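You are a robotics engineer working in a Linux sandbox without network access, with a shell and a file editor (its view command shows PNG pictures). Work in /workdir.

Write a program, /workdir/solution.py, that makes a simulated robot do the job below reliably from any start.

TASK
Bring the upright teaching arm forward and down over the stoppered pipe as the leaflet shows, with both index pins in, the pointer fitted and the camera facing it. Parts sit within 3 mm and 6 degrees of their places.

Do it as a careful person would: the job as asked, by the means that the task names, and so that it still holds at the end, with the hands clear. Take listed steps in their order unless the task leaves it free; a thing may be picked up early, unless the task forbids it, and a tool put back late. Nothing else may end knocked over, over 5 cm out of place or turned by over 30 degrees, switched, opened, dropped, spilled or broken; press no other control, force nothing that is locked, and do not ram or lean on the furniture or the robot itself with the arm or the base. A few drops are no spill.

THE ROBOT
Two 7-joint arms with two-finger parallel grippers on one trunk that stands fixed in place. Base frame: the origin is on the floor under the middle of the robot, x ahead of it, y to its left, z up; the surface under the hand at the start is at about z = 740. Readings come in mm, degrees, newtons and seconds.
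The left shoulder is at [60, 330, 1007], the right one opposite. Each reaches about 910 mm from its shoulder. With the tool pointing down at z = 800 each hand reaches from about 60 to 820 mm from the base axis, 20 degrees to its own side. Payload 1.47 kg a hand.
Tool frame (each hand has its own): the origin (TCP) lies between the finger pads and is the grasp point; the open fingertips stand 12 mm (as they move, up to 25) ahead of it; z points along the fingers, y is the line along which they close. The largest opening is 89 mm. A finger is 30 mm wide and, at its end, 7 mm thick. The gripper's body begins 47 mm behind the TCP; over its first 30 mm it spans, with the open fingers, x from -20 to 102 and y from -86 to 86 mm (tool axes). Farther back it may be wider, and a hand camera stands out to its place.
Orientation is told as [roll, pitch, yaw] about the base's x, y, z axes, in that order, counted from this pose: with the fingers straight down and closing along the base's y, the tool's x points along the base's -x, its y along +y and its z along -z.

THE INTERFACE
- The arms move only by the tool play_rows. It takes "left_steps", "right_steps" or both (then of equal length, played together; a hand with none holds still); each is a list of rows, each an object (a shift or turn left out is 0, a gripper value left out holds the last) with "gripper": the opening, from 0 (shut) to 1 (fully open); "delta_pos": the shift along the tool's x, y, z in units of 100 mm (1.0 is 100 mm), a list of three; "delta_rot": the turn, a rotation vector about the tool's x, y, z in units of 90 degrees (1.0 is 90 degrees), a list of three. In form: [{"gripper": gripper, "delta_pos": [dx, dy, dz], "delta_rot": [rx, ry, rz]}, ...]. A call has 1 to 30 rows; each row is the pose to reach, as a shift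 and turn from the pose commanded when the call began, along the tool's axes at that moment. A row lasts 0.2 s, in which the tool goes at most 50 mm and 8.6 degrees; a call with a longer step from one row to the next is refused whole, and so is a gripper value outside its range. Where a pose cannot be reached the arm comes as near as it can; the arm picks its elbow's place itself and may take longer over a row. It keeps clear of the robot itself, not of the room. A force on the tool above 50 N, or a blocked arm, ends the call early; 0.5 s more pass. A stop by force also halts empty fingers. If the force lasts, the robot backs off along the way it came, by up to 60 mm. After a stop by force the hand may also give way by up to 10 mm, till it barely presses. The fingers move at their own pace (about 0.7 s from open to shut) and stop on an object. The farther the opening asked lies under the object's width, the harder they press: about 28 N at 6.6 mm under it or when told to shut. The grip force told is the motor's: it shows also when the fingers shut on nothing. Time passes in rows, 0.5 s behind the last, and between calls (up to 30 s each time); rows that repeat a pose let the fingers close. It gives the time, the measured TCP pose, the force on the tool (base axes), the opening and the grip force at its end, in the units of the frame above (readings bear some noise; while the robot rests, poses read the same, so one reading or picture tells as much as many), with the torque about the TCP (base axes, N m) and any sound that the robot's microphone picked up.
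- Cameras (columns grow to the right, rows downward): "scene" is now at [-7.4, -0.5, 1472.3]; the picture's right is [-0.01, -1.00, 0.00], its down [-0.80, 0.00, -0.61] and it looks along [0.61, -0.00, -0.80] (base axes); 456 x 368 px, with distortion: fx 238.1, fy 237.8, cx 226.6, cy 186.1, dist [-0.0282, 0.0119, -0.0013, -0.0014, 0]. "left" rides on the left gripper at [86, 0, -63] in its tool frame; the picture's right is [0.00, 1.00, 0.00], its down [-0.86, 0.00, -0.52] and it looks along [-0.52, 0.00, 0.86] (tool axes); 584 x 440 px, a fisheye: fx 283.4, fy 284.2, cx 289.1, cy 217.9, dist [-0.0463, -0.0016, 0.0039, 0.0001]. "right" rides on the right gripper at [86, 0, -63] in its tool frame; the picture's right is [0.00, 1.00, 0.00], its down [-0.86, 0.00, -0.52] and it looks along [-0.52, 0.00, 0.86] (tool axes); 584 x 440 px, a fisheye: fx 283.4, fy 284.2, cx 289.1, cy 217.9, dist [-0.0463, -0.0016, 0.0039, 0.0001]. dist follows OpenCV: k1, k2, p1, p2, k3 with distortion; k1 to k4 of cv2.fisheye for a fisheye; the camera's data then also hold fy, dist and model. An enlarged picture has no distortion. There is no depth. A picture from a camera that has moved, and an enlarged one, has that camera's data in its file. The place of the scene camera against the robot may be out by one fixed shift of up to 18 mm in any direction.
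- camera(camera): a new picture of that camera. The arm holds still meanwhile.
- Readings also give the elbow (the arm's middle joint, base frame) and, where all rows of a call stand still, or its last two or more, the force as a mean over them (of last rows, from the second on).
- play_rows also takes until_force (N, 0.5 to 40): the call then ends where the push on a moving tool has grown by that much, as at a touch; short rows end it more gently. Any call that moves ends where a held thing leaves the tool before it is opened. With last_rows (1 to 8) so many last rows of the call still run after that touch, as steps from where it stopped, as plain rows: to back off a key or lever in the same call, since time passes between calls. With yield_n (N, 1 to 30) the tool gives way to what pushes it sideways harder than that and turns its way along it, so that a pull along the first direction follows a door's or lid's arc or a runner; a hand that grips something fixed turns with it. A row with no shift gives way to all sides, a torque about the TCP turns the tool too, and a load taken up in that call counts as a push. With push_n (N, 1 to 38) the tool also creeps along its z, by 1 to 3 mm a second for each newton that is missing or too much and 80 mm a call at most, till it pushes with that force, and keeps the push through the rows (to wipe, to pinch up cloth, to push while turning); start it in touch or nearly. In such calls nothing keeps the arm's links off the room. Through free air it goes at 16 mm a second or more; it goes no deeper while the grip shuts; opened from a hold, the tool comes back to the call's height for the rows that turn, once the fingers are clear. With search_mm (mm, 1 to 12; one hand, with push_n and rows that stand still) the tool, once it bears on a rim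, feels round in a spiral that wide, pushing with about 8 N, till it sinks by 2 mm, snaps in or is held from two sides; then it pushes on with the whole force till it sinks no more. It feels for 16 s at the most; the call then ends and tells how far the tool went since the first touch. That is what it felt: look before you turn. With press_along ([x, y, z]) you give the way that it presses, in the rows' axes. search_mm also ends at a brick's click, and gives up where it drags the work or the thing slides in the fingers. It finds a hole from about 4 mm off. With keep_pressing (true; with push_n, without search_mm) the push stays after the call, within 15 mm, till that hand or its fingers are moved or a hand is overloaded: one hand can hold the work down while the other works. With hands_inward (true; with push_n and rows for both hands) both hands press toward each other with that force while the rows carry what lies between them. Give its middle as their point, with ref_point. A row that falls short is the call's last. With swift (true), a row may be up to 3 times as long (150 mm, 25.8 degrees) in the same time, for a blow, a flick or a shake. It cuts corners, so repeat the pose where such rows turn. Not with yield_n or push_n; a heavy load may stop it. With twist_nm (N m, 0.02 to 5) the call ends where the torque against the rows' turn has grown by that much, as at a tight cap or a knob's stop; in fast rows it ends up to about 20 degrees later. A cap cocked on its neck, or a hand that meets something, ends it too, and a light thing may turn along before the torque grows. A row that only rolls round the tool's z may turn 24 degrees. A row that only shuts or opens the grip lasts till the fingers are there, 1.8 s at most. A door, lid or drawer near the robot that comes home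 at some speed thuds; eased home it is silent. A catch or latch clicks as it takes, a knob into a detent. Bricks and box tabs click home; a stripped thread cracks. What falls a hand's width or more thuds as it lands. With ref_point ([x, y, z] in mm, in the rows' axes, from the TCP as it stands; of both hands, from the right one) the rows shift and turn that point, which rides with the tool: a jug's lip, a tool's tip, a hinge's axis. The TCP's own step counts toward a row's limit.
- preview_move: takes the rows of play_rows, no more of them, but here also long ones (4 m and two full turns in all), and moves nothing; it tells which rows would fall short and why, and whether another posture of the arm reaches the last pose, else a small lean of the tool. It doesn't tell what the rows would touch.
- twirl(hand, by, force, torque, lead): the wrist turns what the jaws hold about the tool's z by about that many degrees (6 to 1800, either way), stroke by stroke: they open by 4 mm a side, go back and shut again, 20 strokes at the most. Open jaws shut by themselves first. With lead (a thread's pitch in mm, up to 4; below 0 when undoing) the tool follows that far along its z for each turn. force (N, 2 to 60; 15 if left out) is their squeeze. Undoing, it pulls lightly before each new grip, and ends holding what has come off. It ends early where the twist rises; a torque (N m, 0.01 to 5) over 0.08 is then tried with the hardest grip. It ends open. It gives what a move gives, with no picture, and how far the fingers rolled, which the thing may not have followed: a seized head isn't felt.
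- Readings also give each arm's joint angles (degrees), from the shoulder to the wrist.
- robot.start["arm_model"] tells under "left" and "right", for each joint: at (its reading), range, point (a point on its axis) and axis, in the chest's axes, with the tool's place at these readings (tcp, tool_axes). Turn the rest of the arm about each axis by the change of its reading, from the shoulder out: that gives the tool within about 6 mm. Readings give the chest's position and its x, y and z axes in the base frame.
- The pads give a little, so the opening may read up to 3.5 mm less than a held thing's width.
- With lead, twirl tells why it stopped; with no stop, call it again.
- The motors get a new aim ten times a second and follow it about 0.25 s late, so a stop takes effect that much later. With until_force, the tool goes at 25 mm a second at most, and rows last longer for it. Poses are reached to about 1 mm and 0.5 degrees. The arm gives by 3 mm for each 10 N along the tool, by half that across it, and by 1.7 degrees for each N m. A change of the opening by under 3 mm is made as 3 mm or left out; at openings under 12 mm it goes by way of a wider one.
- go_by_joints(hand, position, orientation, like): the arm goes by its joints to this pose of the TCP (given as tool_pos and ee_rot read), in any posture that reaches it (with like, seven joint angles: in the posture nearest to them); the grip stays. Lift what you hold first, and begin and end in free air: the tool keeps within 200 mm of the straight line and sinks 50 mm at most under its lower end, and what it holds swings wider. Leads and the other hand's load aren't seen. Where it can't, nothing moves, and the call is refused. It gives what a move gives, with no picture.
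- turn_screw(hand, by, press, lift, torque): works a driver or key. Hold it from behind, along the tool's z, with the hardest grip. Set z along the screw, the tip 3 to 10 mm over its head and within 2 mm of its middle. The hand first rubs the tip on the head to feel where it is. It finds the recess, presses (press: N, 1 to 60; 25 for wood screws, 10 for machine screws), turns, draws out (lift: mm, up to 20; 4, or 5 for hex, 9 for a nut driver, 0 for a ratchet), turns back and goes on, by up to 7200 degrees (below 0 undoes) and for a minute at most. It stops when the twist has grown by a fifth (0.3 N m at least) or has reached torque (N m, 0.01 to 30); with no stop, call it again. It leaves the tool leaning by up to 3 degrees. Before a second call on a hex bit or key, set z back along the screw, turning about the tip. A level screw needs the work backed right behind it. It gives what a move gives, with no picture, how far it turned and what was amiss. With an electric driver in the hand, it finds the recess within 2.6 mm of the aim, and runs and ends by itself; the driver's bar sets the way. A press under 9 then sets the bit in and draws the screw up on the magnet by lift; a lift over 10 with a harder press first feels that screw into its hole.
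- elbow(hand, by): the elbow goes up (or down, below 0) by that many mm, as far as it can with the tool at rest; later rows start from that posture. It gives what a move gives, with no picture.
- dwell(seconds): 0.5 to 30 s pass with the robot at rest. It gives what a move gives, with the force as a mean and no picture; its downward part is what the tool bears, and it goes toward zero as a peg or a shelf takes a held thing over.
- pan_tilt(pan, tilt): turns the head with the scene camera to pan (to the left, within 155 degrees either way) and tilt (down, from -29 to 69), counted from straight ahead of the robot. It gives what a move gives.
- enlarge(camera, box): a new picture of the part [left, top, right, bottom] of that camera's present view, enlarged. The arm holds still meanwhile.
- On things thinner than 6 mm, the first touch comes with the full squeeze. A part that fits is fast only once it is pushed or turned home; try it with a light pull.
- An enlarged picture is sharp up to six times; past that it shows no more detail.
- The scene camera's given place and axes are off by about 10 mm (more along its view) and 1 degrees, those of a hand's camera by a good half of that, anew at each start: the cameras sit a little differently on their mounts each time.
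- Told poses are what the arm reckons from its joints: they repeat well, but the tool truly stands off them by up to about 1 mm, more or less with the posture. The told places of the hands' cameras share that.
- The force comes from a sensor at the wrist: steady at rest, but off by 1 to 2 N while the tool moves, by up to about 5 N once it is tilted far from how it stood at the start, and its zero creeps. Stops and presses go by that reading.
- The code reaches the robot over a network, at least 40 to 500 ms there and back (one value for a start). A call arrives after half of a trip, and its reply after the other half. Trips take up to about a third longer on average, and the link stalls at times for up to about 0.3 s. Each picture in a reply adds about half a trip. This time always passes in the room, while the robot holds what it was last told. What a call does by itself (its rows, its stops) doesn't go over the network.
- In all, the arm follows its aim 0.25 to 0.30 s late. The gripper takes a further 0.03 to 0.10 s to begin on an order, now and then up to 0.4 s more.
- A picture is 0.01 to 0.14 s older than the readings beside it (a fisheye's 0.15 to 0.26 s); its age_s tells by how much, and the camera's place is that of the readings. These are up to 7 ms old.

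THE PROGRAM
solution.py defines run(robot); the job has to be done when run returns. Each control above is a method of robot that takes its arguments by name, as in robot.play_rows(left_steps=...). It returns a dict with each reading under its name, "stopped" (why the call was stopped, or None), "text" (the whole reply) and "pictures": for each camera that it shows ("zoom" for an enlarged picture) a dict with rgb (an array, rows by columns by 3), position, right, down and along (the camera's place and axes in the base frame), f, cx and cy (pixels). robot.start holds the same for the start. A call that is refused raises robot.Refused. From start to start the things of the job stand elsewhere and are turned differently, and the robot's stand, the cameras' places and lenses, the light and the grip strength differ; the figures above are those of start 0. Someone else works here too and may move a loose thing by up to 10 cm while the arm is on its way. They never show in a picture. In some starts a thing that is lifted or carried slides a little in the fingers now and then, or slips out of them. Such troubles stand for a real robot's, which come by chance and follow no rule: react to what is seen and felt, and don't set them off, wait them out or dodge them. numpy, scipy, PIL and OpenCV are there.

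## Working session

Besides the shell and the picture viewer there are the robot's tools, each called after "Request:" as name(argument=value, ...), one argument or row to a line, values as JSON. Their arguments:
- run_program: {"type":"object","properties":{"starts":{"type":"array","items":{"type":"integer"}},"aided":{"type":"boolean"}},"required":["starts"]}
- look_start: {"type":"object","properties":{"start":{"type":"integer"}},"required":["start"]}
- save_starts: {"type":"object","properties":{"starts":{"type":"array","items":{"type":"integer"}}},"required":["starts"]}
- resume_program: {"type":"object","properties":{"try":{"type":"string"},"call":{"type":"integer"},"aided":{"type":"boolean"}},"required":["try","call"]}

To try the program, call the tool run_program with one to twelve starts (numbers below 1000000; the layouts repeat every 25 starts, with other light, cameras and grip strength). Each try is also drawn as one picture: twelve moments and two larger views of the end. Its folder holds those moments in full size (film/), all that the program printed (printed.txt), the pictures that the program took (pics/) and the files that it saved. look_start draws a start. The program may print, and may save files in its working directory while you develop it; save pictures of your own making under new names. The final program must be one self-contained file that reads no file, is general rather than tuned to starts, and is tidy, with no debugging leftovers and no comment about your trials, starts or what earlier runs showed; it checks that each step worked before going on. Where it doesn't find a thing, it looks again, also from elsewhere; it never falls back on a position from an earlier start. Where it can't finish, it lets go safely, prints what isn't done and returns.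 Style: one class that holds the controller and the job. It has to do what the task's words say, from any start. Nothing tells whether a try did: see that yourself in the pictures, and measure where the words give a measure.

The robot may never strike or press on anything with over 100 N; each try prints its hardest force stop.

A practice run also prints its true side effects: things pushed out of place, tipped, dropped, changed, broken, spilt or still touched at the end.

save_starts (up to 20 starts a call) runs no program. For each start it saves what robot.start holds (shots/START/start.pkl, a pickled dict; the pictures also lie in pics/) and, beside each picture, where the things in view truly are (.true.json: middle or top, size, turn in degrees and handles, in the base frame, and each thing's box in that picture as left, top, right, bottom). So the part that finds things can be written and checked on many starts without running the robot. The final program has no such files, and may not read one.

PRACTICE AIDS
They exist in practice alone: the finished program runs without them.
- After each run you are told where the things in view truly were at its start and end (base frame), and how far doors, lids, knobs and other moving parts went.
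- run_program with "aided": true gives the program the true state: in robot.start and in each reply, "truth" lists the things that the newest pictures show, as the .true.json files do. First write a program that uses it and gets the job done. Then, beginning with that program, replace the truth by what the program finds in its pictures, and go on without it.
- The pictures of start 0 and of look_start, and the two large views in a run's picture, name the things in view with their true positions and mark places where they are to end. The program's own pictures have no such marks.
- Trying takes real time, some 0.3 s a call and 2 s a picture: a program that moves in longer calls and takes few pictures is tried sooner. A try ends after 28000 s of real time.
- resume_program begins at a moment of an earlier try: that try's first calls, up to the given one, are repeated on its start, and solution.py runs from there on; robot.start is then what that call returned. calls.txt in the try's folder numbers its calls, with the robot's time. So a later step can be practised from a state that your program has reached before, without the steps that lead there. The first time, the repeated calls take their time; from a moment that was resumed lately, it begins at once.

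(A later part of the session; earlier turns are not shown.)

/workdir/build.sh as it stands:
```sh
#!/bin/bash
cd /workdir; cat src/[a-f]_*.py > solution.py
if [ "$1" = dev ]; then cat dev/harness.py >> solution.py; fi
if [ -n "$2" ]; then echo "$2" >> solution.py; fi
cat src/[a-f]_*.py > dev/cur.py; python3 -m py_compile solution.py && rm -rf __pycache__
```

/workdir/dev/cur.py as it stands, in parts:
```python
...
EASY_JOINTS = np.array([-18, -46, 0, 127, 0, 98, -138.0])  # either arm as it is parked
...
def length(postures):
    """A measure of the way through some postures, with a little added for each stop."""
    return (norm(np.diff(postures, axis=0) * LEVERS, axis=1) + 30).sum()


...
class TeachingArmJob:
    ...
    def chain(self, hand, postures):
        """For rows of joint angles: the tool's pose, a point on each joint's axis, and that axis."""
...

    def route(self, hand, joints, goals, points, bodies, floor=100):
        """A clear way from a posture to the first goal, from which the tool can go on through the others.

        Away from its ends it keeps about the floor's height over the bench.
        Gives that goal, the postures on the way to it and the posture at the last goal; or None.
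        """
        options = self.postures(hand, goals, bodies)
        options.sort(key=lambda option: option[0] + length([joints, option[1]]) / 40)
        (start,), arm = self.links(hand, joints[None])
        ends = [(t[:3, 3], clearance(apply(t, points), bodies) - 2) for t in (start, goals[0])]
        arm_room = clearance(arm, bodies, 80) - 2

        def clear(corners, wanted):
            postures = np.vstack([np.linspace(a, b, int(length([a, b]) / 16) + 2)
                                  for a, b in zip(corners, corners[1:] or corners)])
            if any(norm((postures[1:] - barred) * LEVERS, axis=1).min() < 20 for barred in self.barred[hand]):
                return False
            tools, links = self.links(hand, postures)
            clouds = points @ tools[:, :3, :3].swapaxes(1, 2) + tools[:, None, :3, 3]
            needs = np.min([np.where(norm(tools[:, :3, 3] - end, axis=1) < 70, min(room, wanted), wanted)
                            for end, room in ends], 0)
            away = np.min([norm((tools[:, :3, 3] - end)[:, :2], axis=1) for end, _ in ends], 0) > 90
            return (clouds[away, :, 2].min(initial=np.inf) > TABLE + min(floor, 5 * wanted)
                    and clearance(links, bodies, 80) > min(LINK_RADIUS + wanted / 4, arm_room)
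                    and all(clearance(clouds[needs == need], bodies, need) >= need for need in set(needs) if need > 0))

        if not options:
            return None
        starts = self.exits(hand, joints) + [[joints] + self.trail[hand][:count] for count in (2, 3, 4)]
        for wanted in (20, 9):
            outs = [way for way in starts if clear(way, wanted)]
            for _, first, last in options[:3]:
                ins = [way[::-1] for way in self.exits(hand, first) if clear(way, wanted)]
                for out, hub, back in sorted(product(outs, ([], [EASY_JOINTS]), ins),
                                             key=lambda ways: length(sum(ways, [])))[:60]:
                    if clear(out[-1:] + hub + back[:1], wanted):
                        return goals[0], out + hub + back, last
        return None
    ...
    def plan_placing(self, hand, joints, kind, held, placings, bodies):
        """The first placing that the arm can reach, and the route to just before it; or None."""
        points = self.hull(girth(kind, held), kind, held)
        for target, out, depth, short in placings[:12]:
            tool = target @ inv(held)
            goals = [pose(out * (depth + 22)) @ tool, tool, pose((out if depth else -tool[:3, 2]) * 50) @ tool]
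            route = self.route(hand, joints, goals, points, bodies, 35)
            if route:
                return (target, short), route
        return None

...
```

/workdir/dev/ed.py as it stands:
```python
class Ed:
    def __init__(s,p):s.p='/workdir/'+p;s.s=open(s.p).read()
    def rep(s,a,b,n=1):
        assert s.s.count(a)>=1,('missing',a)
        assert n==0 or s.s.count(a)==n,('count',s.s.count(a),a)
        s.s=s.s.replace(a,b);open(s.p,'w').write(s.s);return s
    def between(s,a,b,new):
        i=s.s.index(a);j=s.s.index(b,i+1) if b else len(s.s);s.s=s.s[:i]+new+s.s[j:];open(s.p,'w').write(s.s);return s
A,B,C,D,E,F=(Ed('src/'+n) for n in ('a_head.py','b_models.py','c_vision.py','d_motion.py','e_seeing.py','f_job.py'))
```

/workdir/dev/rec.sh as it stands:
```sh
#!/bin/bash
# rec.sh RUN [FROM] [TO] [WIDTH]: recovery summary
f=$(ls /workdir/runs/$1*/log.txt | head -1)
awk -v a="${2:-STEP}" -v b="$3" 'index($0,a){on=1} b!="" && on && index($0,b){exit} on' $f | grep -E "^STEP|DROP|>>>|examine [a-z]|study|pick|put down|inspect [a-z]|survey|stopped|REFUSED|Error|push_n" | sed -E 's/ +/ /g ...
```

```bash
cd /workdir; dev/rec.sh 029 STEP "" 200; grep -A40 "^STEP" runs/029_start7/log.txt | grep "^  #" | cut -c1-130 | head -40
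```

```text
STEP install stopper call 78
 survey [82] poi0.78[544 -249 839]/0 pin0.63[469 -82 749]/90 pin0.68[515 128 749]/90 sto0.66[572 -76 765]/0 cam0.58[475 -227 752]/90 TRUE [[575 -76 760] 144 180]
 pick stopper 'left' [-0.5 0.9 0 ] 0 4 37.824700651784745 1.9s
 examine stopper share 0.79 pics [85] [575 -75.6 761.2] tilt 180 [0 0] TRUE [[575 -76 760] 144 180]
 pick stopper 'left' [-0.5 -0.9 0 ] 60 0 53.839229622709794 8.2s
 examine stopper share 0.74 pics [91] [574.8 -75.7 761.2] tilt 180 [0 0] TRUE [[575 -76 760] 144 180]
 #104 t184 pl l 14 {uf2.5} [403.8 48.2 768.8] [0 -41 150] F [-0.1 0.4 -1.1] op 31.7 TOUCH5
 put down stopper [382.7 59.9 756.7] tilt 90
 pick stopper 'right' [0.5 0.9 0 ] -20 0 53.82232471343703 1.0s
 examine stopper share 0.79 pics [117] [406.8 46.5 749.3] tilt 0 [0 0] TRUE [[408 45 748] -37 0]
 pick stopper 'left' [-0.9 0.5 0 ] 7 0 53.82566111243169 0.7s
 examine stopper share 0.87 pics [124] [407.6 44.9 749.2] tilt 0 [0 0] TRUE [[408 45 748] -37 0]
>>> The fingers missed the stopper.
 study stopper [407.6 44.9 753.2]
 survey [133 137 142] poi0.78[544 -249 839]/0 cam0.58[475 -227 752]/90 sto0.81[407 -39 753]/0 pin0.79[515 129 749]/90 pin0.70[468 -82 749]/90 TRUE [[407 -39 748] -38 0]
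 examine stopper share 0.00 pics [134 138 143] [407.6 44.9 749.2] tilt 0 [0 0] TRUE [[407 -39 748] -38 0]
 pick stopper 'left' [1  0.3 0 ] 7 0 53.956145112146366 0.6s
 examine stopper share 0.90 pics [146] [406.6 -39 749.2] tilt 0 [0 0] TRUE [[407 -39 748] -38 0]
 inspect stopper [0.4 1.1 -0.9] [0.2 0.2] TRUE [[623 -104 788] -99 0] [0 0 0]
>>> The teaching arm is set up.
  #79 t132 go l 0  [552.  -77.2 953.6] [ -0.  -3. 119.] F [0.4 0.1 0.2] op 0.0 J [46, 38, -10, 65, 5, 80, -24] dJ0  
  #80 t135 go l 0  [527.  -78.5 940. ] [ 0.  6. -0.] F [ 0.2  0.  -0.1] op 0.0 J [44, 36, -7, 71, 8, 78, -143] dJ3  
  #81 t136 pl l 1  [527.  -78.6 940.1] [-0.  6.  0.] F [ 0.3 -0.3 -0.2] op 88.9 J [44, 36, -7, 71, 8, 78, -143]   
  #83 t141 go l 0  [567.8 -78.1 851.3] [-0.  0. 30.] F [0.1 0.3 0.1] op 88.9 J [47, 43, -12, 75, 9, 63, -116] dJ2  
  #84 t142 pl l 1  [567.8 -78.1 851.5] [-0.  0. 30.] F [0.3 0.  0. ] op 38.0 J [47, 43, -12, 75, 9, 63, -116]   
  #86 t153 go l 0  [433.7 -78.3 885.9] [-0.  0. 30.] F [-0.1  0.2  0.3] op 38.0 J [56, 21, -10, 104, 4, 56, -105] dJ3  
  #87 t156 go l 0  [558.5  -7.5 896. ] [-44.   1. 103.] F [0.8 0.2 1.5] op 38.0 J [32, 19, 11, 115, -71, 40, 20] dJ1  
  #88 t160 go l 0  [516.3 -41.9 890.9] [ -0.  60. 150.] F [ 1.3 -0.6  1.8] op 38.0 J [2, 17, 38, 126, -147, 24, 144] dJ2  
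  #89 t161 go l 0  [516.  -41.5 811.6] [ -0.  60. 150.] F [ 0.7 -0.3  2. ] op 38.0 J [3, 30, 38, 127, -155, 36, 147] dJ3  
  #90 t162 pl l 1  [516.3 -41.5 812.1] [ -0.  60. 150.] F [ 0.9 -0.3  1.9] op 54.1 J [3, 30, 38, 127, -155, 36, 147]   
  #92 t164 pl l 3  [530.7 -49.6 801.7] [ -0.  60. 150.] F [ 1.3 -0.4  2.1] op 54.1 J [4, 34, 37, 123, -155, 36, 145]   
  #93 t167 pl l 13 {'until_force': 6} [564.5 -69.7 779.4] [ -0.  60. 150.] F [1.  0.  1.9] op 54.1 J [7, 42, 34, 113, -156, 35, 14
  #94 t168 pl l 1  [564.4 -69.7 779.4] [ -0.  60. 150.] F [0.9 0.  2. ] op 37.2 J [7, 42, 34, 113, -156, 35, 142]   
  #95 t169 pl l 1  [564.4 -69.7 779.4] [ -0.  60. 150.] F [ 1.1 -0.3  1.9] op 31.7 J [7, 42, 34, 113, -156, 35, 142]   
  #96 t172 pl l 8  [564.7 -69.7 835. ] [ -0.  60. 150.] F [ 0.8 -0.3  2. ] op 31.7 J [5, 34, 35, 114, -150, 30, 139]   
  #97 t173 go l 0  [433.3 -69.8 871.1] [ -0.  60. 150.] F [ 0.7 -0.2  2.1] op 31.7 J [7, 14, 44, 136, -138, 34, 145] dJ1  
  #98 t176 go l 0  [517.6  81.8 843.3] [-38.  24. 157.] F [0.3 0.1 0.6] op 31.7 J [28, 20, 16, 120, -65, 56, 74] dJ1  
```

View /workdir/runs/029_start7/film.png

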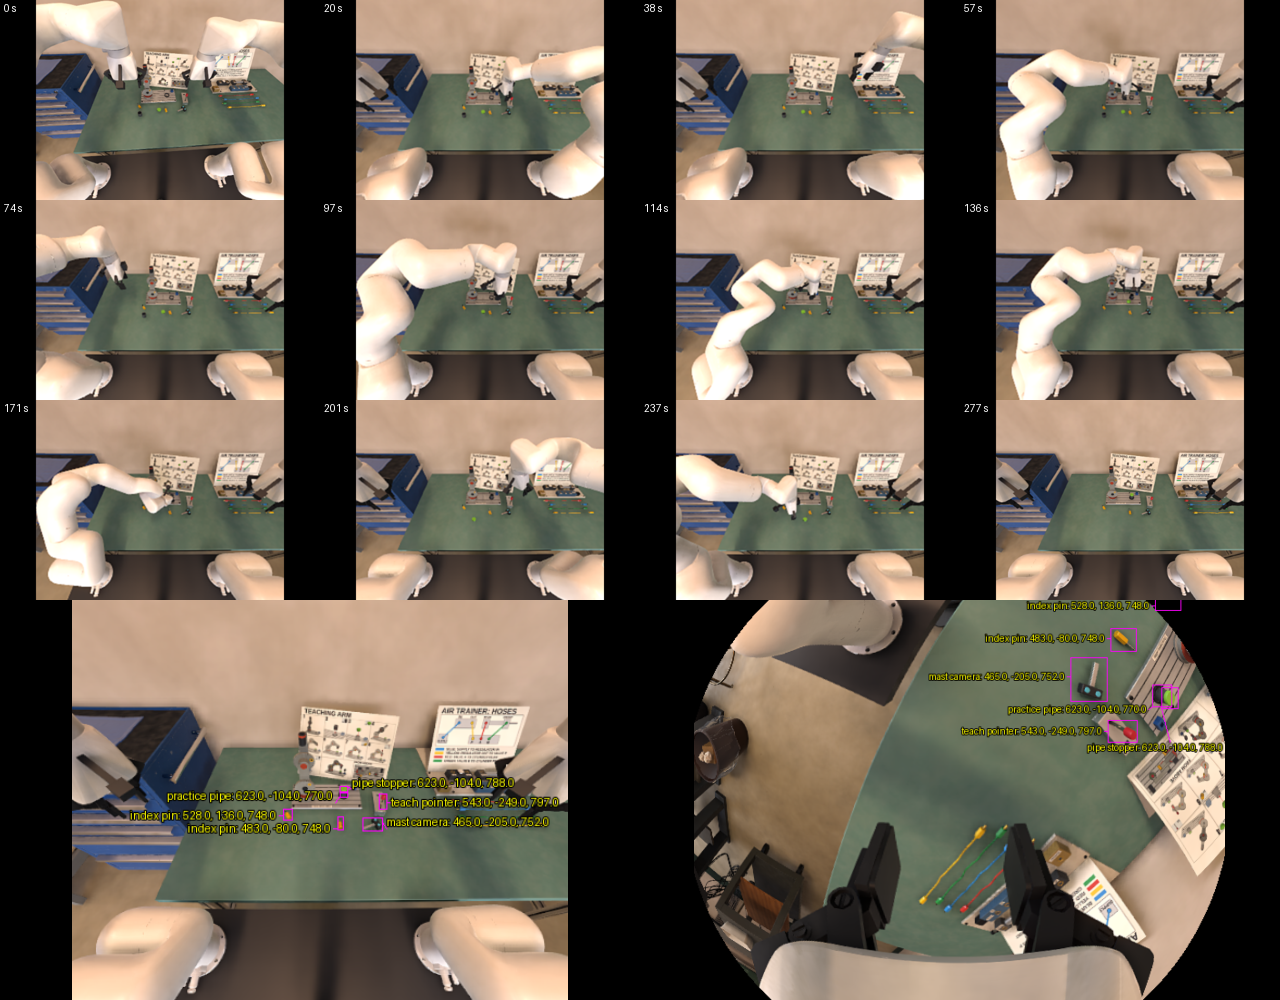

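```bash
cd /workdir; awk '/#98 /{on=1} /#131 /{exit} on' runs/029_start7/log.txt | cut -c1-190 | sed -E 's/ +/ /g' | grep -v "fit.* examine" | head -60
```

```text
 #98 t176 go l 0 [517.6 81.8 843.3] [-38. 24. 157.] F [0.3 0.1 0.6] op 31.7 J [28, 20, 16, 120, -65, 56, 74] dJ1 
 #99 t179 go l 0 [381.4 49. 824.9] [ 0. -30. 150.] F [-0.1 0.7 -0.6] op 31.7 J [46, 26, -8, 106, 8, 78, 4] dJ2 
 #100 t180 go l 0 [401.9 48.5 790.6] [ 0. -30. 150.] F [ 0.1 -0.3 -0.9] op 31.7 J [44, 32, -8, 102, 8, 76, 2] dJ2 
 fit18 sight [102] ['stopper', array([-0. , -0.1, 0.6, 0.4, 10.7, 0.8])] share [78.3 0. 0. 0. 0. ]
 #103 t183 pl l 6 {'until_force': 5} [403.6 48.4 770.2] [ 0. -41. 150.] F [-0.4 0.4 -1.3] op 31.7 J [42, 44, -7, 88, 9, 88, 2] 
 #104 t184 pl l 14 {'until_force': 2.5} [403.8 48.2 768.8] [ 0. -41. 150.] F [-0.1 0.4 -1.1] op 31.7 J [42, 44, -7, 88, 9, 88, 2] stopped in row 5 (left hand): the force on the tool cha
 #105 t185 pl l 1 [403.7 48.2 768.7] [ 0. -41. 150.] F [ 0. 0.1 -1.3] op 36.4 J [42, 44, -7, 88, 9, 88, 2] 
 #106 t186 pl l 1 [403.8 48.2 768.8] [ 0. -41. 150.] F [ 0.1 0.2 -1.4] op 56.4 J [42, 44, -7, 88, 9, 88, 2] 
 #107 t188 pl l 8 [440.8 27.1 818.1] [ 0. -41. 150.] F [-0.3 0.2 -1. ] op 56.4 J [40, 49, -6, 72, 8, 100, 3] 
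 put down stopper [382.7 59.9 756.7] tilt 90
 pick stopper ('right', (array([ 0.5, 0.9, -0. ]), -20, 0), np.float64(53.82232471343703)) 1.0s
 #108 t190 go l 0 [420.2 27.3 853. ] [ 0. -41. 150.] F [-0.1 0.6 -1.3] op 56.4 J [42, 42, -6, 77, 8, 102, 4] dJ0 
 #109 t193 go l 0 [ 451. 164.2 1010.8] [ 19. -20. 117.] F [ 0.2 0.2 -0.8] op 56.4 J [27, 13, -6, 92, 3, 102, -39] dJ2 
 #110 t194 go l 0 [ 390.5 304.6 1112.9] [13. -1. 90.] F [ 0. -0.1 -0.4] op 56.4 J [15, -16, -9, 108, -2, 102, -83] dJ0 
 #111 t196 go l 0 [ 279.8 399.5 1149.8] [ 0. -0. 60.] F [ 0.3 -0.6 0.8] op 56.4 J [2, -45, -10, 123, -7, 102, -126] dJ1 
 #112 t198 go l 0 [ 280.3 400.3 1130. ] [ 0. -0. 60.] F [-0.1 0.1 0.4] op 56.4 J [2, -47, -10, 127, -8, 99, -126] dJ1 
 #114 t201 go r 0 [ 446.5 -218.1 1031.1] [ -5. -16. -50.] F [ 0.1 -0.1 -0.1] op 88.9 J [28, -15, -2, 123, -18, 74, -98] dJ1 
 #115 t203 go r 0 [359.2 72.8 838.8] [ -0. -20. -30.] F [ 0.1 -0.1 -0.2] op 88.9 J [54, 17, 7, 119, -30, 49, -68] dJ2 
 #116 t204 pl r 1 [359.6 73.3 838.8] [ -0. -20. -30.] F [-0.2 -0.6 0. ] op 54.1 J [54, 17, 7, 119, -30, 49, -68] 
 examine stopper share 0.79 pics [117] [406.8 46.5 749.3] tilt 0 [ 0. -0.] TRUE [([408.0, 45.0, 748.0], -37.0, 0)]
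 pick stopper ('left', (array([-0.9, 0.5, 0. ]), 7, 0), np.float64(53.82566111243169)) 0.7s
 #118 t208 go r 0 [ 445.9 -218.7 1032.9] [ -5. -17. -50.] F [-0.5 -0.3 0. ] op 54.1 J [28, -15, -2, 123, -19, 74, -98] dJ0 
 #119 t209 go r 0 [ 279.8 -400.2 1129.7] [ 0. -0. -60.] F [-0.1 -0.2 -0.5] op 54.1 J [2, -47, -10, 127, -8, 99, -126] dJ0 
 #121 t212 go l 0 [ 420.3 228.5 1010.9] [-2. 5. 56.] F [ 0.3 -0.2 0.2] op 56.4 J [24, -20, -10, 130, 2, 70, -110] dJ0 
 #122 t213 go l 0 [410.9 54.7 838.3] [ 0. 7. 60.] F [-0.4 -0.3 -0.2] op 56.4 J [44, 7, -8, 132, 12, 41, -94] dJ2 
 #123 t214 pl l 1 [411.3 54.5 838.8] [ 0. 7. 60.] F [ 0.5 -0.1 0.4] op 53.6 J [44, 6, -8, 132, 12, 41, -94] 
 examine stopper share 0.87 pics [124] [407.6 44.9 749.2] tilt 0 [0. 0.] TRUE [([408.0, 45.0, 748.0], -37.0, 0)]
 #125 t216 pl l 3 [411.1 51.3 819.1] [ 0. 7. 60.] F [ 0.5 -0.4 0.1] op 53.6 J [44, 9, -7, 133, 13, 38, -94] 
 #126 t219 pl l 13 {'until_force': 6} [408.6 46.5 774.5] [ 0. 7. 60.] F [ 0.4 -0.3 0.2] op 53.6 J [43, 16, -6, 134, 17, 31, -97] 
 #127 t220 pl l 1 [408.6 46.5 774.6] [ 0. 7. 60.] F [ 0.5 -0.2 0.2] op 36.4 J [43, 16, -6, 134, 17, 31, -97] 
 #128 t222 pl l 1 [408.6 46.5 774.6] [ 0. 7. 60.] F [ 0.4 -0.1 0. ] op 0.0 J [43, 16, -6, 134, 17, 31, -97] 
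 #129 t223 pl l 1 [408.6 46.5 774.6] [ 0. 7. 60.] F [ 0.3 -0.2 0.2] op 54.1 J [43, 16, -6, 134, 17, 31, -97] 
 #130 t224 pl l 6 [411.5 54.9 839. ] [ 0. 7. 60.] F [ 0.7 0.2 -0.1] op 54.1 J [42, 6, -7, 133, 12, 41, -93] 
>>> The fingers missed the stopper.
 study stopper [407.6 44.9 753.2]
```

```bash
cd /workdir; cat dev/sim.py; ./build.sh
```

```text
# kinematic dry run of the whole job with perception stubbed
import sys,pickle,glob,json,time,traceback
exec(open('/workdir/dev/cur.py').read())
np.set_printoptions(precision=0,suppress=True,linewidth=200)
import warnings; warnings.filterwarnings('ignore', message='Gimbal')
def truth(n):
    T={}
    for f in glob.glob(f'/workdir/shots/{n}/**/*.true.json',recursive=True):
        j=json.load(open(f));j=j if isinstance(j,list) else j.get('things',j)
        for t in j:T[(t['name'],tuple(t['centre']))]=t
    L=[];holder=[]
    for t in T.values():
        k=t['name'].split()[-1];c=np.array(t['centre'],float)
        if k=='arm':Y=c[1]
        if k not in PARTS:continue
        pitch=90 if t['tilt']>45 else 0
        yaw={'pin':t['yaw'],'camera':t['yaw']+90*(pitch>0)}.get(k,0)
        r=pose(axes=turn(Z,yaw))@resting(k,pitch,0)
        mid=apply(r,(0,0,max(c[:,2].max() for c,_ in PARTS[k]['shapes'])/2))
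        place=pose((c[0]-mid[0],c[1]-mid[1],740))@r;L.append((.8,k,place))
        if k=='pointer':holder=moved(pose((c[0],c[1],740),turn(Z,t['yaw'])),HOLDER)
    return Y,L,holder
class R:
    class Refused(Exception):pass
class Sim(TeachingArmJob):
    verbose=False
    def setup(s,Y,L,holder,leaf):s.T=(Y,L,holder,leaf);s.notes=[];s.n=0;s.cpu=0;s.t0=time.process_time();s.bad=[];s.cmd=dict(s.aim)
    def step(s,h,goal):
        (q,),(ok,)=s.solve(h,s.joints(h)[None],goal,4)
        if not ok:s.bad.append(('ik',h,goal[:3,3]))
        lo,hi=np.transpose(s.state['arm_model'][h]['range'])
        if ((q<lo)|(q>hi)).any() or q[3]<28:s.bad.append(('limit',h,q.round()))
        s.state[h+'_joint angles']=q;s.state[h+'_tool_pos']=goal[:3,3];s.state[h+'_ee_rot']=Rotation.from_matrix(goal[:3,:3]@DOWN).as_euler('xyz',degrees=True);s.cmd[h]=goal
    def call(s,control,**a):
        s.n+=1;h=s.hand;s.cpu=max(s.cpu,time.process_time()-s.t0)
        if control=='play_rows':
            c=s.cmd[h]
            for r in a[h+'_steps']:
                if 'delta_pos' in r:
                    g=c@nudge(np.r_[np.array(r['delta_pos'])*100,np.array(r['delta_rot'])*90]);d=apart(s.cmd[h],g)
                    if d[0]>50 or d[1]>8.6:s.bad.append(('long row',d))
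                    s.step(h,g)
                if 'gripper' in r:s.state[h+'_opening']=r['gripper']*WIDEST
        if control=='go_by_joints':
            if s.held is not None:s.top=max(getattr(s,'top',0),corners_of(s.kind,pose(a['position'],Rotation.from_euler('xyz',a['orientation'],degrees=True).as_matrix()@DOWN)@s.held)[:,2].min()-740)
            g=pose(a['position'],Rotation.from_euler('xyz',a['orientation'],degrees=True).as_matrix()@DOWN);like=np.array(a['like'])
            s.state[h+'_joint angles']=like.astype(float);s.step(h,g)
        if s.verbose and control not in ('pan_tilt','dwell'):print('  ',control[:2],h[0],len(a.get(h+'_steps',[])),s.state[h+'_tool_pos'],s.state[h+'_ee_rot'],s.joints(h))
        s.t0=time.process_time();return dict(stopped=None)
    def find_kit(s):
        s.kit=pose((623,s.T[0],740));s.leaflet_place=s.T[3];s.leaflet=moved(s.kit@s.leaflet_place,LEAFLET)
    def look_from(s,*v):
        r=super().look_from(*v)
        if not r:s.notes.append('nolook %s %d'%(s.hand[0],v[1]))
        return r
    def snap(s):return dict(camera=s.hand,tool=s.tool(s.hand))
    def zoom(s,*a):return []
    def spot_kit(s,p):return s.kit
    def find_leaflet(s,*a):pass
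    def reconcile(s,*a):return 1
    def survey(s,*p):
        if not s.holder:s.loose=list(s.T[1]);s.holder=s.T[2]
    def examine(s,kind,place,*a):return place,1
    def study(s,kind,place):s.notes.append('study');return place
    def close_on(s,w):s.state[s.hand+'_opening']=w;return True
    def sight(s,name=None):return name and seat_of(name,s.kit,s.angles)
    def inspect(s,name):return seat_of(name,s.kit,s.angles)
    def measure(s):pass
    def plan_pick(s,name,place):
        r=super().plan_pick(name,place);s.notes.append('%s:%s%d%s%s'%(name[:4],r[0][0],r[1][1],'a'*bool(r[1][2]),'t'*bool(r[2]-girth(SEATS[name][0],inv(grasp_of(SEATS[name][0],place,*r[1]))@place)<10)+'e'*bool(abs(r[1][0]@place[:3,2])>.7)) if r else name+':none');return r
    def carry(s,rests):
        s.top=0;t0=s.n;r=super().carry(rests)
        if r:s.notes.append('^%d'%s.top)
        return r
    def put_down(s):
        super().put_down();s.notes.append('down')
    def feed(s,name,short=0):
        if short:s.notes.append('short%g'%short)
        super().feed(name,short)
    def persist(s,step,*a):
        if s.verbose:print('STEP',step.__name__,a)
        return step(*a)
def scatter(Y,L,holder,rng):
    # move each loose part by up to 10 cm, keeping it clear of the others and of the kit
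    out=[]
    for sc,k,p in L:
        for _ in range(100):
            a=rng.uniform(0,360);d=turn(Z,a)@X*rng.uniform(0,100);m=middle_of(k,p)*(1,1,0)
            t=pose(m+d,turn(Z,rng.uniform(-40,40)))@pose(-m);q=t@p
            hs=moved(t,holder) if k=='pointer' else []
            pts=np.vstack([skin(box(*zip(c.min(0),c.max(0))),8) for c,_ in moved(q,PARTS[k]['shapes'])+hs])
            others=[x for _,kk,pp in out+L[len(out)+1:] for x in moved(pp,PARTS[kk]['shapes'])]+(holder if k!='pointer' else [])
            if clearance(pts,solids(others+kit_shapes(pose((623,Y,740)),np.zeros(3))))>15 and pts[:,0].min()>330 and (pts[:,0].max()<710 or pts[:,1].min()>Y+90):break
        else:q=p;hs=holder
        if k=='pointer':holder=hs
        out.append((sc,k,q))
    return out,holder
def go(n,seed=0,verbose=False):
    r=R();r.start=pickle.load(open(f'/workdir/shots/{n}/start.pkl','rb'));j=Sim(r);j.verbose=verbose
    Y,L,holder=truth(n);rng=np.random.default_rng(seed*100+n)
    if seed:L,holder=scatter(Y,L,holder,rng)
    if verbose:print([(k,middle_of(k,p)) for _,k,p in L])
    j.setup(Y,L,holder,pose((rng.uniform(100,160),rng.uniform(-215,-90),0),turn(Z,rng.uniform(-7,7))));t0=time.time()
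    import io,contextlib;o=io.StringIO()
    with contextlib.redirect_stdout(sys.stdout if verbose else o):j.work()
    return '%d/%d %.0fs cpu%.0f n%d %s | %s %s'%(n,seed,time.time()-t0,j.cpu,j.n,' '.join(j.notes),o.getvalue().replace('The teaching arm is set up.','OK').strip()[:100],j.bad[:2] or '')
def go2(a):return go(*a)
if __name__=='__main__':
    if sys.argv[1]=='v':print(go(int(sys.argv[2]),int(sys.argv[3]),True))
    else:
        from multiprocessing import Pool
        with Pool(2) as P:
            for l in P.imap(go2,[(n,int(s)) for s in sys.argv[1:] for n in range(12)]):print(l,flush=True)
```

```bash
cd /workdir; export OMP_NUM_THREADS=1; time python3 dev/sim.py 0 | cut -c1-260
```

```text
0/0 15s cpu2 n252 pipe:l0 ^220 stop:l-7t ^155 shou:l0 ^96 elbo:l0 ^148 short12.5 poin:r0 ^167 came:l-40a ^95 down came:r0 ^75 | OK 
1/0 14s cpu2 n243 pipe:l0 ^41 stop:l0 ^116 shou:l0 ^96 elbo:l0 ^148 short12.5 poin:r0 ^167 came:r-20 ^231 down came:r0 ^78 | OK 
2/0 15s cpu2 n242 pipe:l0 ^76 stop:l7 ^116 shou:l0 ^96 elbo:l0 ^147 short12.5 poin:r0 ^167 came:r-20 ^121 down came:r0 ^75 | OK 
3/0 11s cpu1 n225 pipe:l0 ^69 stop:l7 ^116 shou:l0 ^96 elbo:l0at ^147 short17 poin:r0 ^167 came:r0 ^81 | OK 
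4/0 15s cpu3 n259 pipe:l0 ^150 stop:l0 ^116 shou:l0 ^96 elbo:l0 ^148 short12.5 poin:r0 ^167 came:r0 ^124 down came:r-20 ^121 down came:r0 ^75 | OK 
5/0 13s cpu2 n223 pipe:l0 ^220 stop:l-7 ^104 shou:l0 ^96 elbo:l0 ^147 short12.5 poin:r0 ^187 came:r7 ^75 | OK 
6/0 12s cpu1 n256 pipe:l0 ^60 stop:l0 ^116 shou:l0 ^96 elbo:l0 ^148 short12.5 poin:r0 ^167 came:r0 ^22 down came:r-20 ^121 down came:r0 ^75 | OK 
7/0 12s cpu1 n237 pipe:l0 ^60 stop:l7 ^69 shou:l0 ^96 elbo:l0 ^147 short12.5 poin:r0 ^167 came:r-20at ^121 down came:r0 ^75 | OK 
8/0 12s cpu2 n240 pipe:l0 ^41 stop:l0 ^116 shou:l0 ^96 elbo:l0 ^148 short12.5 poin:r0 ^167 came:r-20 ^121 down came:r0 ^75 | OK 
9/0 21s cpu3 n255 pipe:l0 ^110 stop:l-7 ^116 shou:l0 ^96 elbo:l0 ^147 short12.5 poin:r0 ^167 came:r0 ^124 down came:r40 ^121 down came:r0 ^75 | OK 
10/0 12s cpu1 n243 pipe:l0 ^57 stop:l0 ^69 shou:l0 ^96 elbo:l0 ^148 short12.5 poin:r0 ^167 came:r-20 ^121 down came:r0 ^80 | OK 
11/0 11s cpu1 n232 pipe:l0 ^41 stop:l0 ^107 shou:l0at ^232 elbo:l0 ^148 short12.5 poin:r0 ^167 came:r0 ^71 | OK 
real	1m25.508s
user	2m41.406s
sys	0m0.247s
```

```bash
cd /workdir; python3 - <<'X'
exec(open('dev/ed.py').read())
D.rep("""        if not options:
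            return None
        starts =""","""        def effort(ways):
            postures = np.array(sum(ways, []))
            return length(postures) + (floor < 100) * 4 * self.chain(hand, postures)[0][:, 2, 3].max()

        if not options:
            return None
        starts =""")
D.rep("""                for out, hub, back in sorted(product(outs, ([], [EASY_JOINTS]), ins),
                                             key=lambda ways: length(sum(ways, [])))[:60]:""","""                for out, hub, back in sorted(product(outs, ([], [EASY_JOINTS]), ins), key=effort)[:60]:""")
X
./build.sh; export OMP_NUM_THREADS=1; time python3 dev/sim.py 0 | cut -c1-260
```

```text
0/0 15s cpu2 n250 pipe:l0 ^54 stop:l-7t ^155 shou:l0 ^96 elbo:l0 ^148 short12.5 poin:r0 ^167 came:l-40a ^95 down came:r0 ^75 | OK 
1/0 14s cpu2 n244 pipe:l0 ^41 stop:l0 ^69 shou:l0 ^96 elbo:l0 ^148 short12.5 poin:r0 ^167 came:r-20 ^183 down came:r0 ^78 | OK 
2/0 17s cpu2 n242 pipe:l0 ^67 stop:l7 ^116 shou:l0 ^96 elbo:l0 ^147 short12.5 poin:r0 ^167 came:r-20 ^121 down came:r0 ^75 | OK 
3/0 12s cpu1 n226 pipe:l0 ^69 stop:l7 ^117 shou:l0 ^96 elbo:l0at ^147 short17 poin:r0 ^167 came:r0 ^71 | OK 
4/0 16s cpu3 n260 pipe:l0 ^150 stop:l0 ^116 shou:l0 ^96 elbo:l0 ^148 short12.5 poin:r0 ^167 came:r0 ^124 down came:r-20 ^89 down came:r0 ^75 | OK 
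5/0 14s cpu2 n225 pipe:l0 ^118 stop:l-7 ^69 shou:l0 ^96 elbo:l0 ^147 short12.5 poin:r0 ^167 came:r7 ^75 | OK 
6/0 14s cpu1 n256 pipe:l0 ^60 stop:l0 ^69 shou:l0 ^96 elbo:l0 ^148 short12.5 poin:r0 ^167 came:r0 ^22 down came:r-20 ^56 down came:r0 ^75 | OK 
7/0 14s cpu1 n237 pipe:l0 ^60 stop:l7 ^69 shou:l0 ^96 elbo:l0 ^147 short12.5 poin:r0 ^167 came:r-20at ^121 down came:r0 ^75 | OK 
8/0 14s cpu2 n240 pipe:l0 ^41 stop:l0 ^69 shou:l0 ^96 elbo:l0 ^148 short12.5 poin:r0 ^167 came:r-20 ^121 down came:r0 ^75 | OK 
9/0 18s cpu3 n255 pipe:l0 ^110 stop:l-7 ^69 shou:l0 ^96 elbo:l0 ^147 short12.5 poin:r0 ^167 came:r0 ^124 down came:r40 ^121 down came:r0 ^75 | OK 
10/0 13s cpu1 n244 pipe:l0 ^57 stop:l0 ^69 shou:l0 ^96 elbo:l0 ^148 short12.5 poin:r0 ^167 came:r-20 ^121 down came:r0 ^80 | OK 
11/0 12s cpu1 n230 pipe:l0 ^41 stop:l0 ^72 shou:l0at ^96 elbo:l0 ^148 short12.5 poin:r0 ^167 came:r0 ^71 | OK 
real	1m29.952s
user	2m53.539s
sys	0m0.134s
```

```bash
cd /workdir; python3 - <<'X'
exec(open('dev/ed.py').read())
D.rep("def route(self, hand, joints, goals, points, bodies, floor=100):","def route(self, hand, joints, goals, points, bodies, laden=False):")
D.rep("        Away from its ends it keeps about the floor's height over the bench.\n","        A laden hand keeps low, so that what slips out of it does not bounce far.\n")
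D.rep("TABLE + min(floor, 5 * wanted)","TABLE + (35 if laden else 5 * wanted)")
D.rep("(floor < 100) * 4 *","4 * laden *")
F.rep("points, bodies, 35)","points, bodies, laden=True)")
X
./build.sh dev "DROPS={'pipe':1,'stopper':2,'shoulder pin':1,'elbow pin':1,'pointer':1,'camera':1}"
```

```text
(no output)
```

Request:
run_program(
  starts=[75,54,30,86],
  aided=true,
)

```text
start 75: the program ran to its end; ended at 919 s after 549 calls; force stops 0; side effects: none; picture: runs/030_start75/film.png
truly, at the start (base frame, mm): index pin middle [465.0, 4.0, 748.0], turned -79.0 degrees; index pin middle [504.0, -114.0, 748.0], turned -91.0 degrees; practice pipe middle [535.0, 235.0, 758.0], turned 150.0 degrees; pipe stopper middle [761.0, 150.0, 748.0], turned -145.0 degrees; mast camera middle [401.0, -145.0, 752.0], turned -157.0 degrees; teach pointer middle [659.0, -262.0, 797.0], turned -83.0 degrees; teaching wrist middle [627.0, 110.0, 1039.0], turned to -0.0 degrees (shut -10.0, open 95.0); teaching forearm middle [657.0, 110.0, 973.0], turned to -0.0 degrees (shut -10.0, open 95.0); teaching upper arm middle [628.0, 110.0, 896.0], turned to -0.0 degrees (shut -10.0, open 55.0); tool holder middle [692.0, -258.0, 754.0], turned -83.0 degrees
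truly, at the end (base frame, mm): index pin middle [634.0, 10.0, 895.0], turned -92.0 degrees; index pin middle [600.0, 90.0, 844.0], turned -91.0 degrees; practice pipe middle [623.0, -55.0, 770.0], turned -168.0 degrees; pipe stopper middle [623.0, -55.0, 788.0], turned 161.0 degrees; mast camera middle [668.0, -106.0, 787.0], turned 90.0 degrees; teach pointer middle [623.0, -56.0, 853.0], turned 28.0 degrees
truly, parts that move: teaching wrist turns from -10 (shut) to 95 (open) degrees: -0 at the start, -0 to 70.6 on the way, 69.9 at the end; teaching forearm turns from -10 (shut) to 95 (open) degrees: -0 at the start, -0 to 72 on the way, 69.7 at the end; teaching upper arm turns from -10 (shut) to 55 (open) degrees: -0 at the start, -0 to 41.4 on the way, 40.5 at the end
Trying again: the pipe slipped out of the fingers.
Trying again: the stopper slipped out of the fingers.
Trying again: the stopper slipped out of the fingers.
Trying again: the pin slipped out of the fingers.
Trying again: the pin slipped out of the fingers.
Trying again: the pointer slipped out of the fingers.
Trying again: the camera slipped out of the fingers.
Trying again: the camera slipped out of the fingers.
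The teaching arm is set up.
real 434s, robot 919s, 549 calls

start 54: the program ran to its end; ended at 473 s after 243 calls; force stops 0; side effects: none; picture: runs/030_start54/film.png
truly, at the start (base frame, mm): index pin middle [470.0, 94.0, 748.0], turned -104.0 degrees; index pin middle [498.0, 149.0, 748.0], turned -75.0 degrees; practice pipe middle [743.0, 239.0, 758.0], turned 9.0 degrees; pipe stopper middle [521.0, 260.0, 748.0], turned -2.0 degrees; mast camera middle [678.0, -209.0, 752.0], turned -3.0 degrees; teach pointer middle [530.0, -140.0, 797.0], turned -115.0 degrees; teaching wrist middle [627.0, 160.0, 1039.0], turned to -0.0 degrees (shut -10.0, open 95.0); teaching forearm middle [657.0, 160.0, 973.0], turned to -0.0 degrees (shut -10.0, open 95.0); teaching upper arm middle [628.0, 160.0, 896.0], turned to -0.0 degrees (shut -10.0, open 55.0); tool holder middle [560.0, -154.0, 754.0], turned -115.0 degrees
truly, at the end (base frame, mm): index pin middle [601.0, 140.0, 845.0], turned -90.0 degrees; index pin middle [397.0, -4.0, 748.0], turned 161.0 degrees; practice pipe middle [623.0, -6.0, 770.0], turned 21.0 degrees; pipe stopper middle [623.0, -6.0, 788.0], turned -3.0 degrees; mast camera middle [678.0, -209.0, 752.0], turned -3.0 degrees; teach pointer middle [530.0, -140.0, 797.0], turned -115.0 degrees; teaching upper arm middle [628.0, 112.0, 879.0], turned to 40.3 degrees (shut -10.0, open 55.0); teaching wrist middle [627.0, -6.0, 866.0], turned to 70.0 degrees (shut -10.0, open 95.0); tool holder middle [560.0, -154.0, 754.0], turned -115.0 degrees; teaching forearm middle [657.0, 50.0, 893.0], turned to 69.0 degrees (shut -10.0, open 95.0); yellow hose plug middle [468.0, -509.0, 747.0], turned 90.0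 degrees
truly, parts that move: teaching wrist turns from -10 (shut) to 95 (open) degrees: -0 at the start, -0 to 70 on the way, 70 at the end; teaching forearm turns from -10 (shut) to 95 (open) degrees: -0 at the start, -0 to 69.9 on the way, 69 at the end; teaching upper arm turns from -10 (shut) to 55 (open) degrees: -0 at the start, -0 to 40.4 on the way, 40.3 at the end
Trying again: the pipe slipped out of the fingers.
Trying again: the pin slipped out of the fingers.
Trying again: there is no clear way out for the left hand.
Trying again: there is no clear way out for the left hand.
Trying again: there is no clear way out for the left hand.
Trying again: there is no clear way out for the left hand.
Trying again: there is no clear way out for the left hand.
STEP FAILED ('elbow pin',) there is no clear way out for the left hand
Trying again: there is no clear way out for the left hand.
Trying again: there is no clear way out for the left hand.
Trying again: there is no clear way out for the left hand.
Trying again: there is no clear way out for the left hand.
Trying again: there is no clear way out for the left hand.
STEP FAILED () there is no clear way out for the left hand
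Giving up: there is no clear way out for the left hand. Not done: joint angles, pointer, joint angles, camera.
The hand could not be taken clear: there is no clear way out for the left hand.
real 242s, robot 473s, 243 calls

start 30: the program ran to its end; ended at 493 s after 171 calls; force stops 0; side effects: none; picture: runs/030_start30/film.png
truly, at the start (base frame, mm): index pin middle [445.0, 13.0, 748.0], turned -92.0 degrees; index pin middle [455.0, -54.0, 748.0], turned -91.0 degrees; practice pipe middle [535.0, 158.0, 758.0], turned 53.0 degrees; pipe stopper middle [508.0, 75.0, 748.0], turned 24.0 degrees; mast camera middle [485.0, -162.0, 775.0], turned -76.0 degrees; teach pointer middle [663.0, -220.0, 797.0], turned -83.0 degrees; teaching wrist middle [627.0, 60.0, 1039.0], turned to -0.0 degrees (shut -10.0, open 95.0); teaching forearm middle [657.0, 60.0, 973.0], turned to -0.0 degrees (shut -10.0, open 95.0); teaching upper arm middle [628.0, 60.0, 896.0], turned to -0.0 degrees (shut -10.0, open 55.0)
truly, at the end (base frame, mm): 
truly, parts that move: teaching wrist turns from -10 (shut) to 95 (open) degrees: -0 at the start, -0 to -0 on the way, -0 at the end; teaching forearm turns from -10 (shut) to 95 (open) degrees: -0 at the start, -0 to -0 on the way, -0 at the end; teaching upper arm turns from -10 (shut) to 55 (open) degrees: -0 at the start, -0 to -0 on the way, -0 at the end
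Trying again: the pipe slipped out of the fingers.
Trying again: the stopper slipped out of the fingers.
Trying again: the stopper slipped out of the fingers.
Trying again: the stopper could not be picked up.
Traceback (most recent call last):
  File "solution.py", line 1825, in run
    job.work()
    ~~~~~~~~^^
  File "solution.py", line 1695, in work
    self.persist(*steps[0][1:])
    ~~~~~~~~~~~~^^^^^^^^^^^^^^^
  File "solution.py", line 1805, in persist
    try: return super().persist(step, *a)
                ~~~~~~~~~~~~~~~^^^^^^^^^^
  File "solution.py", line 1675, in persist
    return step(*arguments)
  File "solution.py", line 1571, in install
    self.feed(name, self.bring(name))
                    ~~~~~~~~~~^^^^^^
  File "solution.py", line 1431, in bring
    self.fetch(name)
    ~~~~~~~~~~^^^^^^
  File "solution.py", line 1279, in fetch
    studied = self.study(kind, place)
  File "solution.py", line 1769, in study
    if self.studies > 8: raise SystemError('too many studies')
                         ^^^^^^^^^^^^^^^^^^^^^^^^^^^^^^^^^^^^^
SystemError: too many studies

real 426s, robot 492s, 171 calls

start 86: the program ran to its end; ended at 890 s after 509 calls; force stops 0; side effects: none; picture: runs/030_start86/film.png
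truly, at the start (base frame, mm): index pin middle [565.0, 244.0, 748.0], turned -76.0 degrees; index pin middle [475.0, 96.0, 748.0], turned -97.0 degrees; practice pipe middle [425.0, 275.0, 758.0], turned -34.0 degrees; pipe stopper middle [687.0, 410.0, 748.0], turned 34.0 degrees; mast camera middle [403.0, -139.0, 775.0], turned -131.0 degrees; teach pointer middle [561.0, -174.0, 797.0], turned -128.0 degrees; teaching wrist middle [627.0, 160.0, 1039.0], turned to -0.0 degrees (shut -10.0, open 95.0); teaching forearm middle [657.0, 160.0, 973.0], turned to -0.0 degrees (shut -10.0, open 95.0); teaching upper arm middle [628.0, 160.0, 896.0], turned to -0.0 degrees (shut -10.0, open 55.0); tool holder middle [587.0, -195.0, 754.0], turned -128.0 degrees
truly, at the end (base frame, mm): index pin middle [601.0, 141.0, 845.0], turned -90.0 degrees; index pin middle [722.0, -10.0, 748.0], turned 174.0 degrees; practice pipe middle [623.0, -5.0, 770.0], turned -18.0 degrees; pipe stopper middle [623.0, -5.0, 788.0], turned 85.0 degrees; mast camera middle [403.0, -139.0, 775.0], turned -131.0 degrees; teach pointer middle [561.0, -174.0, 797.0], turned -128.0 degrees; teaching upper arm middle [628.0, 112.0, 879.0], turned to 39.9 degrees (shut -10.0, open 55.0); teaching forearm middle [657.0, 51.0, 893.0], turned to 69.1 degrees (shut -10.0, open 95.0); yellow hose plug middle [468.0, -509.0, 747.0], turned 90.0 degrees
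truly, parts that move: teaching wrist turns from -10 (shut) to 95 (open) degrees: -0 at the start, -0 to 70.1 on the way, 70.1 at the end; teaching forearm turns from -10 (shut) to 95 (open) degrees: -0 at the start, -0 to 70 on the way, 69.1 at the end; teaching upper arm turns from -10 (shut) to 55 (open) degrees: -0 at the start, -0 to 40 on the way, 39.9 at the end
Trying again: the pipe slipped out of the fingers.
Trying again: the stopper slipped out of the fingers.
Trying again: the stopper slipped out of the fingers.
Trying again: the pin slipped out of the fingers.
Trying again: the pin could not be picked up.
Traceback (most recent call last):
  File "solution.py", line 1825, in run
    job.work()
    ~~~~~~~~^^
  File "solution.py", line 1695, in work
    self.persist(*steps[0][1:])
    ~~~~~~~~~~~~^^^^^^^^^^^^^^^
  File "solution.py", line 1805, in persist
    try: return super().persist(step, *a)
                ~~~~~~~~~~~~~~~^^^^^^^^^^
  File "solution.py", line 1675, in persist
    return step(*arguments)
  File "solution.py", line 1571, in install
    self.feed(name, self.bring(name))
                    ~~~~~~~~~~^^^^^^
  File "solution.py", line 1431, in bring
    self.fetch(name)
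    ~~~~~~~~~~^^^^^^
  File "solution.py", line 1279, in fetch
    studied = self.study(kind, place)
  File "solution.py", line 1769, in study
    if self.studies > 8: raise SystemError('too many studies')
                         ^^^^^^^^^^^^^^^^^^^^^^^^^^^^^^^^^^^^^
SystemError: too many studies

real 395s, robot 890s, 509 calls
```

```bash
cd /workdir; dev/rec.sh 030_start75 "STEP install camera" "" 220; awk '/STEP install camera/{on=1} on' runs/030_start75/log.txt | grep "fit.*\(sight\|inspect\)" | sed -E 's/ +/ /g' | cut -c1-200
```

```text
STEP install camera call 446
 pick camera 'left' [-0.3 1  0 ] -40 -12 58 1.8s
 examine camera share 0.83 pics [454] [401.7 -145.6 751.7] tilt 90 [-0.9 -0.4] TRUE [[401 -145 752] -157 90]
 DROP camera from [414.5 12.3 767.2] pace 22
>>> Trying again: the camera slipped out of the fingers.
 survey [465] sto0.39[659 -70 765]/0 sto0.41[616 -56 801]/0 cam0.64[381 -6 752]/90 TRUE [[393 15 752] -123 90]
 pick camera 'left' [-0.9 0.5 0 ] -20 0 70 1.2s
 examine camera share 0.86 pics [468] [393.6 14.6 751.6] tilt 90 [-0.6 -0.8] TRUE [[393 15 752] -123 90]
 #481 t798 pl l 14 {uf2.5} [392.1 5.9 807.3] [1 70 61] F [0.3 -1.1 1.4] op 47.9 TOUCH13
 put down camera [383 -9.9 800.8] tilt 0
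 pick camera 'right' [-0.9 0.5 0 ] 0 0 70 0.5s
 examine camera share 0.93 pics [491] [381.3 -8.7 775.8] tilt 0 [0 0] TRUE [[382 -9 775] -120 0]
 #497 t829 go r 0 [483.4 -71.3 881.5] [0 0 75] F [1.9 -1.7 0.7] op 0 dJ27 stopped right hand: the held thing left the tool; the commanded pose is now the measured one 
>>> Trying again: the camera slipped out of the fingers.
 survey [501] sto0.39[659 -70 765]/0 sto0.41[616 -56 801]/0 cam0.42[527 -118 752]/90 TRUE [[511 -142 752] 62 90]
 pick camera 'right' [0.9 -0.5 0 ] 40 0 70.00000000000001 1.4s
 examine camera share 0.80 pics [505] [511.4 -141 751.7] tilt 90 [0.5 0.9] TRUE [[511 -142 752] 62 90]
 #515 t864 pl r 14 {uf2.5} [381.7 -15.1 775.2] [-1 36 -106] F [-0.7 0.8 0.1] op 47.9 TOUCH12
 put down camera [383 -9.9 751.8] tilt 90
 pick camera 'right' [1  -0.3 0 ] -20 0 70 0.7s
 examine camera share 0.70 pics [522] [376.7 -31.4 753.6] tilt 90 [0.2 1 ] TRUE [[377 -35 752] 75 90]
 pick camera 'right' [1  -0.2 0 ] -20 0 70.02053272742968 0.7s
 examine camera share 0.66 pics [525] [376.9 -31.3 753.7] tilt 90 [0.2 1 ] TRUE [[377 -35 752] 75 90]
 #540 t902 pl r 15 {uf4} [668.4 -123.9 838.1] [0 66 -90] F [-0.5 0.8 0.4] op 47.9 TOUCH7
 #541 t908 pl r 4 {'push_n': 6} [669 -122.8 820 ] [-1 67 -91] F [-1.1 0.8 0.7] op 47.9 stopped in row 4 right hand: it sank and bears again or is held from two sides; the commanded pose is now the measured one the right 
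 inspect camera [0  0.2 -2.1] [0.2 0.4] TRUE [[668 -106 787] 90 0] [40.5 69.7 69.9]
>>> The teaching arm is set up.
 fit129 sight [479] ['camera', array([-4.4, -0.4, 2.5, 0. , 0.5, 0.1])] share [93.9 0. 0. 0. 0. ]
 fit149 sight [513] ['camera', array([-2.3, 2.9, 3.1, -1. , 4. , -0.5])] share [97.1 0. 0. 0. 0. ]
 fit174 sight [535] ['camera', array([-3.5, 0.4, 5.1, -0.1, 4.2, 0.4])] kit [0.2 0. 0.7] [40.6 69.4 69.2] share [76. 83.9 0. 0. 78.4]
 fit175 sight [537] ['camera', array([-0.2, -0. , 0.1, -0.1, -1.4, -0.4])] kit [0.5 0.1 0.8] [40.6 69.4 69.2] share [74.6 87.8 0. 0. 0. ]
 fit176 sight [537] ['camera', array([-0.1, 0. , 0.1, 0. , 0.1, -0.2])] kit [0.5 0.1 0.8] [40.6 69.4 69.2] share [74.8 86. 0. 0. 0. ]
 fit177 inspect [545] ['camera', array([ 0.1, 0.2, -0.3, -0.4, 0.2, 0.1])] kit [0.3 0.4 0.3] [40.5 69.3 69.1] share [59.8 86.3 0. 0. 78.6]
 fit178 inspect [545] ['camera', array([ 0.1, 0.2, -1.6, -0.4, 0.2, 0.1])] kit [0.3 0.4 0.3] [40.5 69.3 69.1] share [59.8 86.6 0. 0. 78.6]
 fit179 inspect [545] ['camera', array([ 0. , -0. , -3.7, 0.4, 0.1, 0.2])] kit [0.3 0.4 0.3] [40.5 69.3 69.1] share [36.8 86.6 0. 0. 78.6]
 fit180 inspect [545] ['camera', array([-0.2, 0.3, -0. , -1. , -0.9, -0.3])] kit [0.3 0.4 0.4] [40.6 69.3 69.1] share [30.1 82.1 0. 0. 78.6]
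 fit181 inspect [545] ['camera', array([-0.3, 0.1, -0.4, -0.3, -1.3, 0. ])] kit [0.2 0.4 0.4] [40.6 69.3 69.1] share [36.4 81.3 0. 0. 78.6]
```

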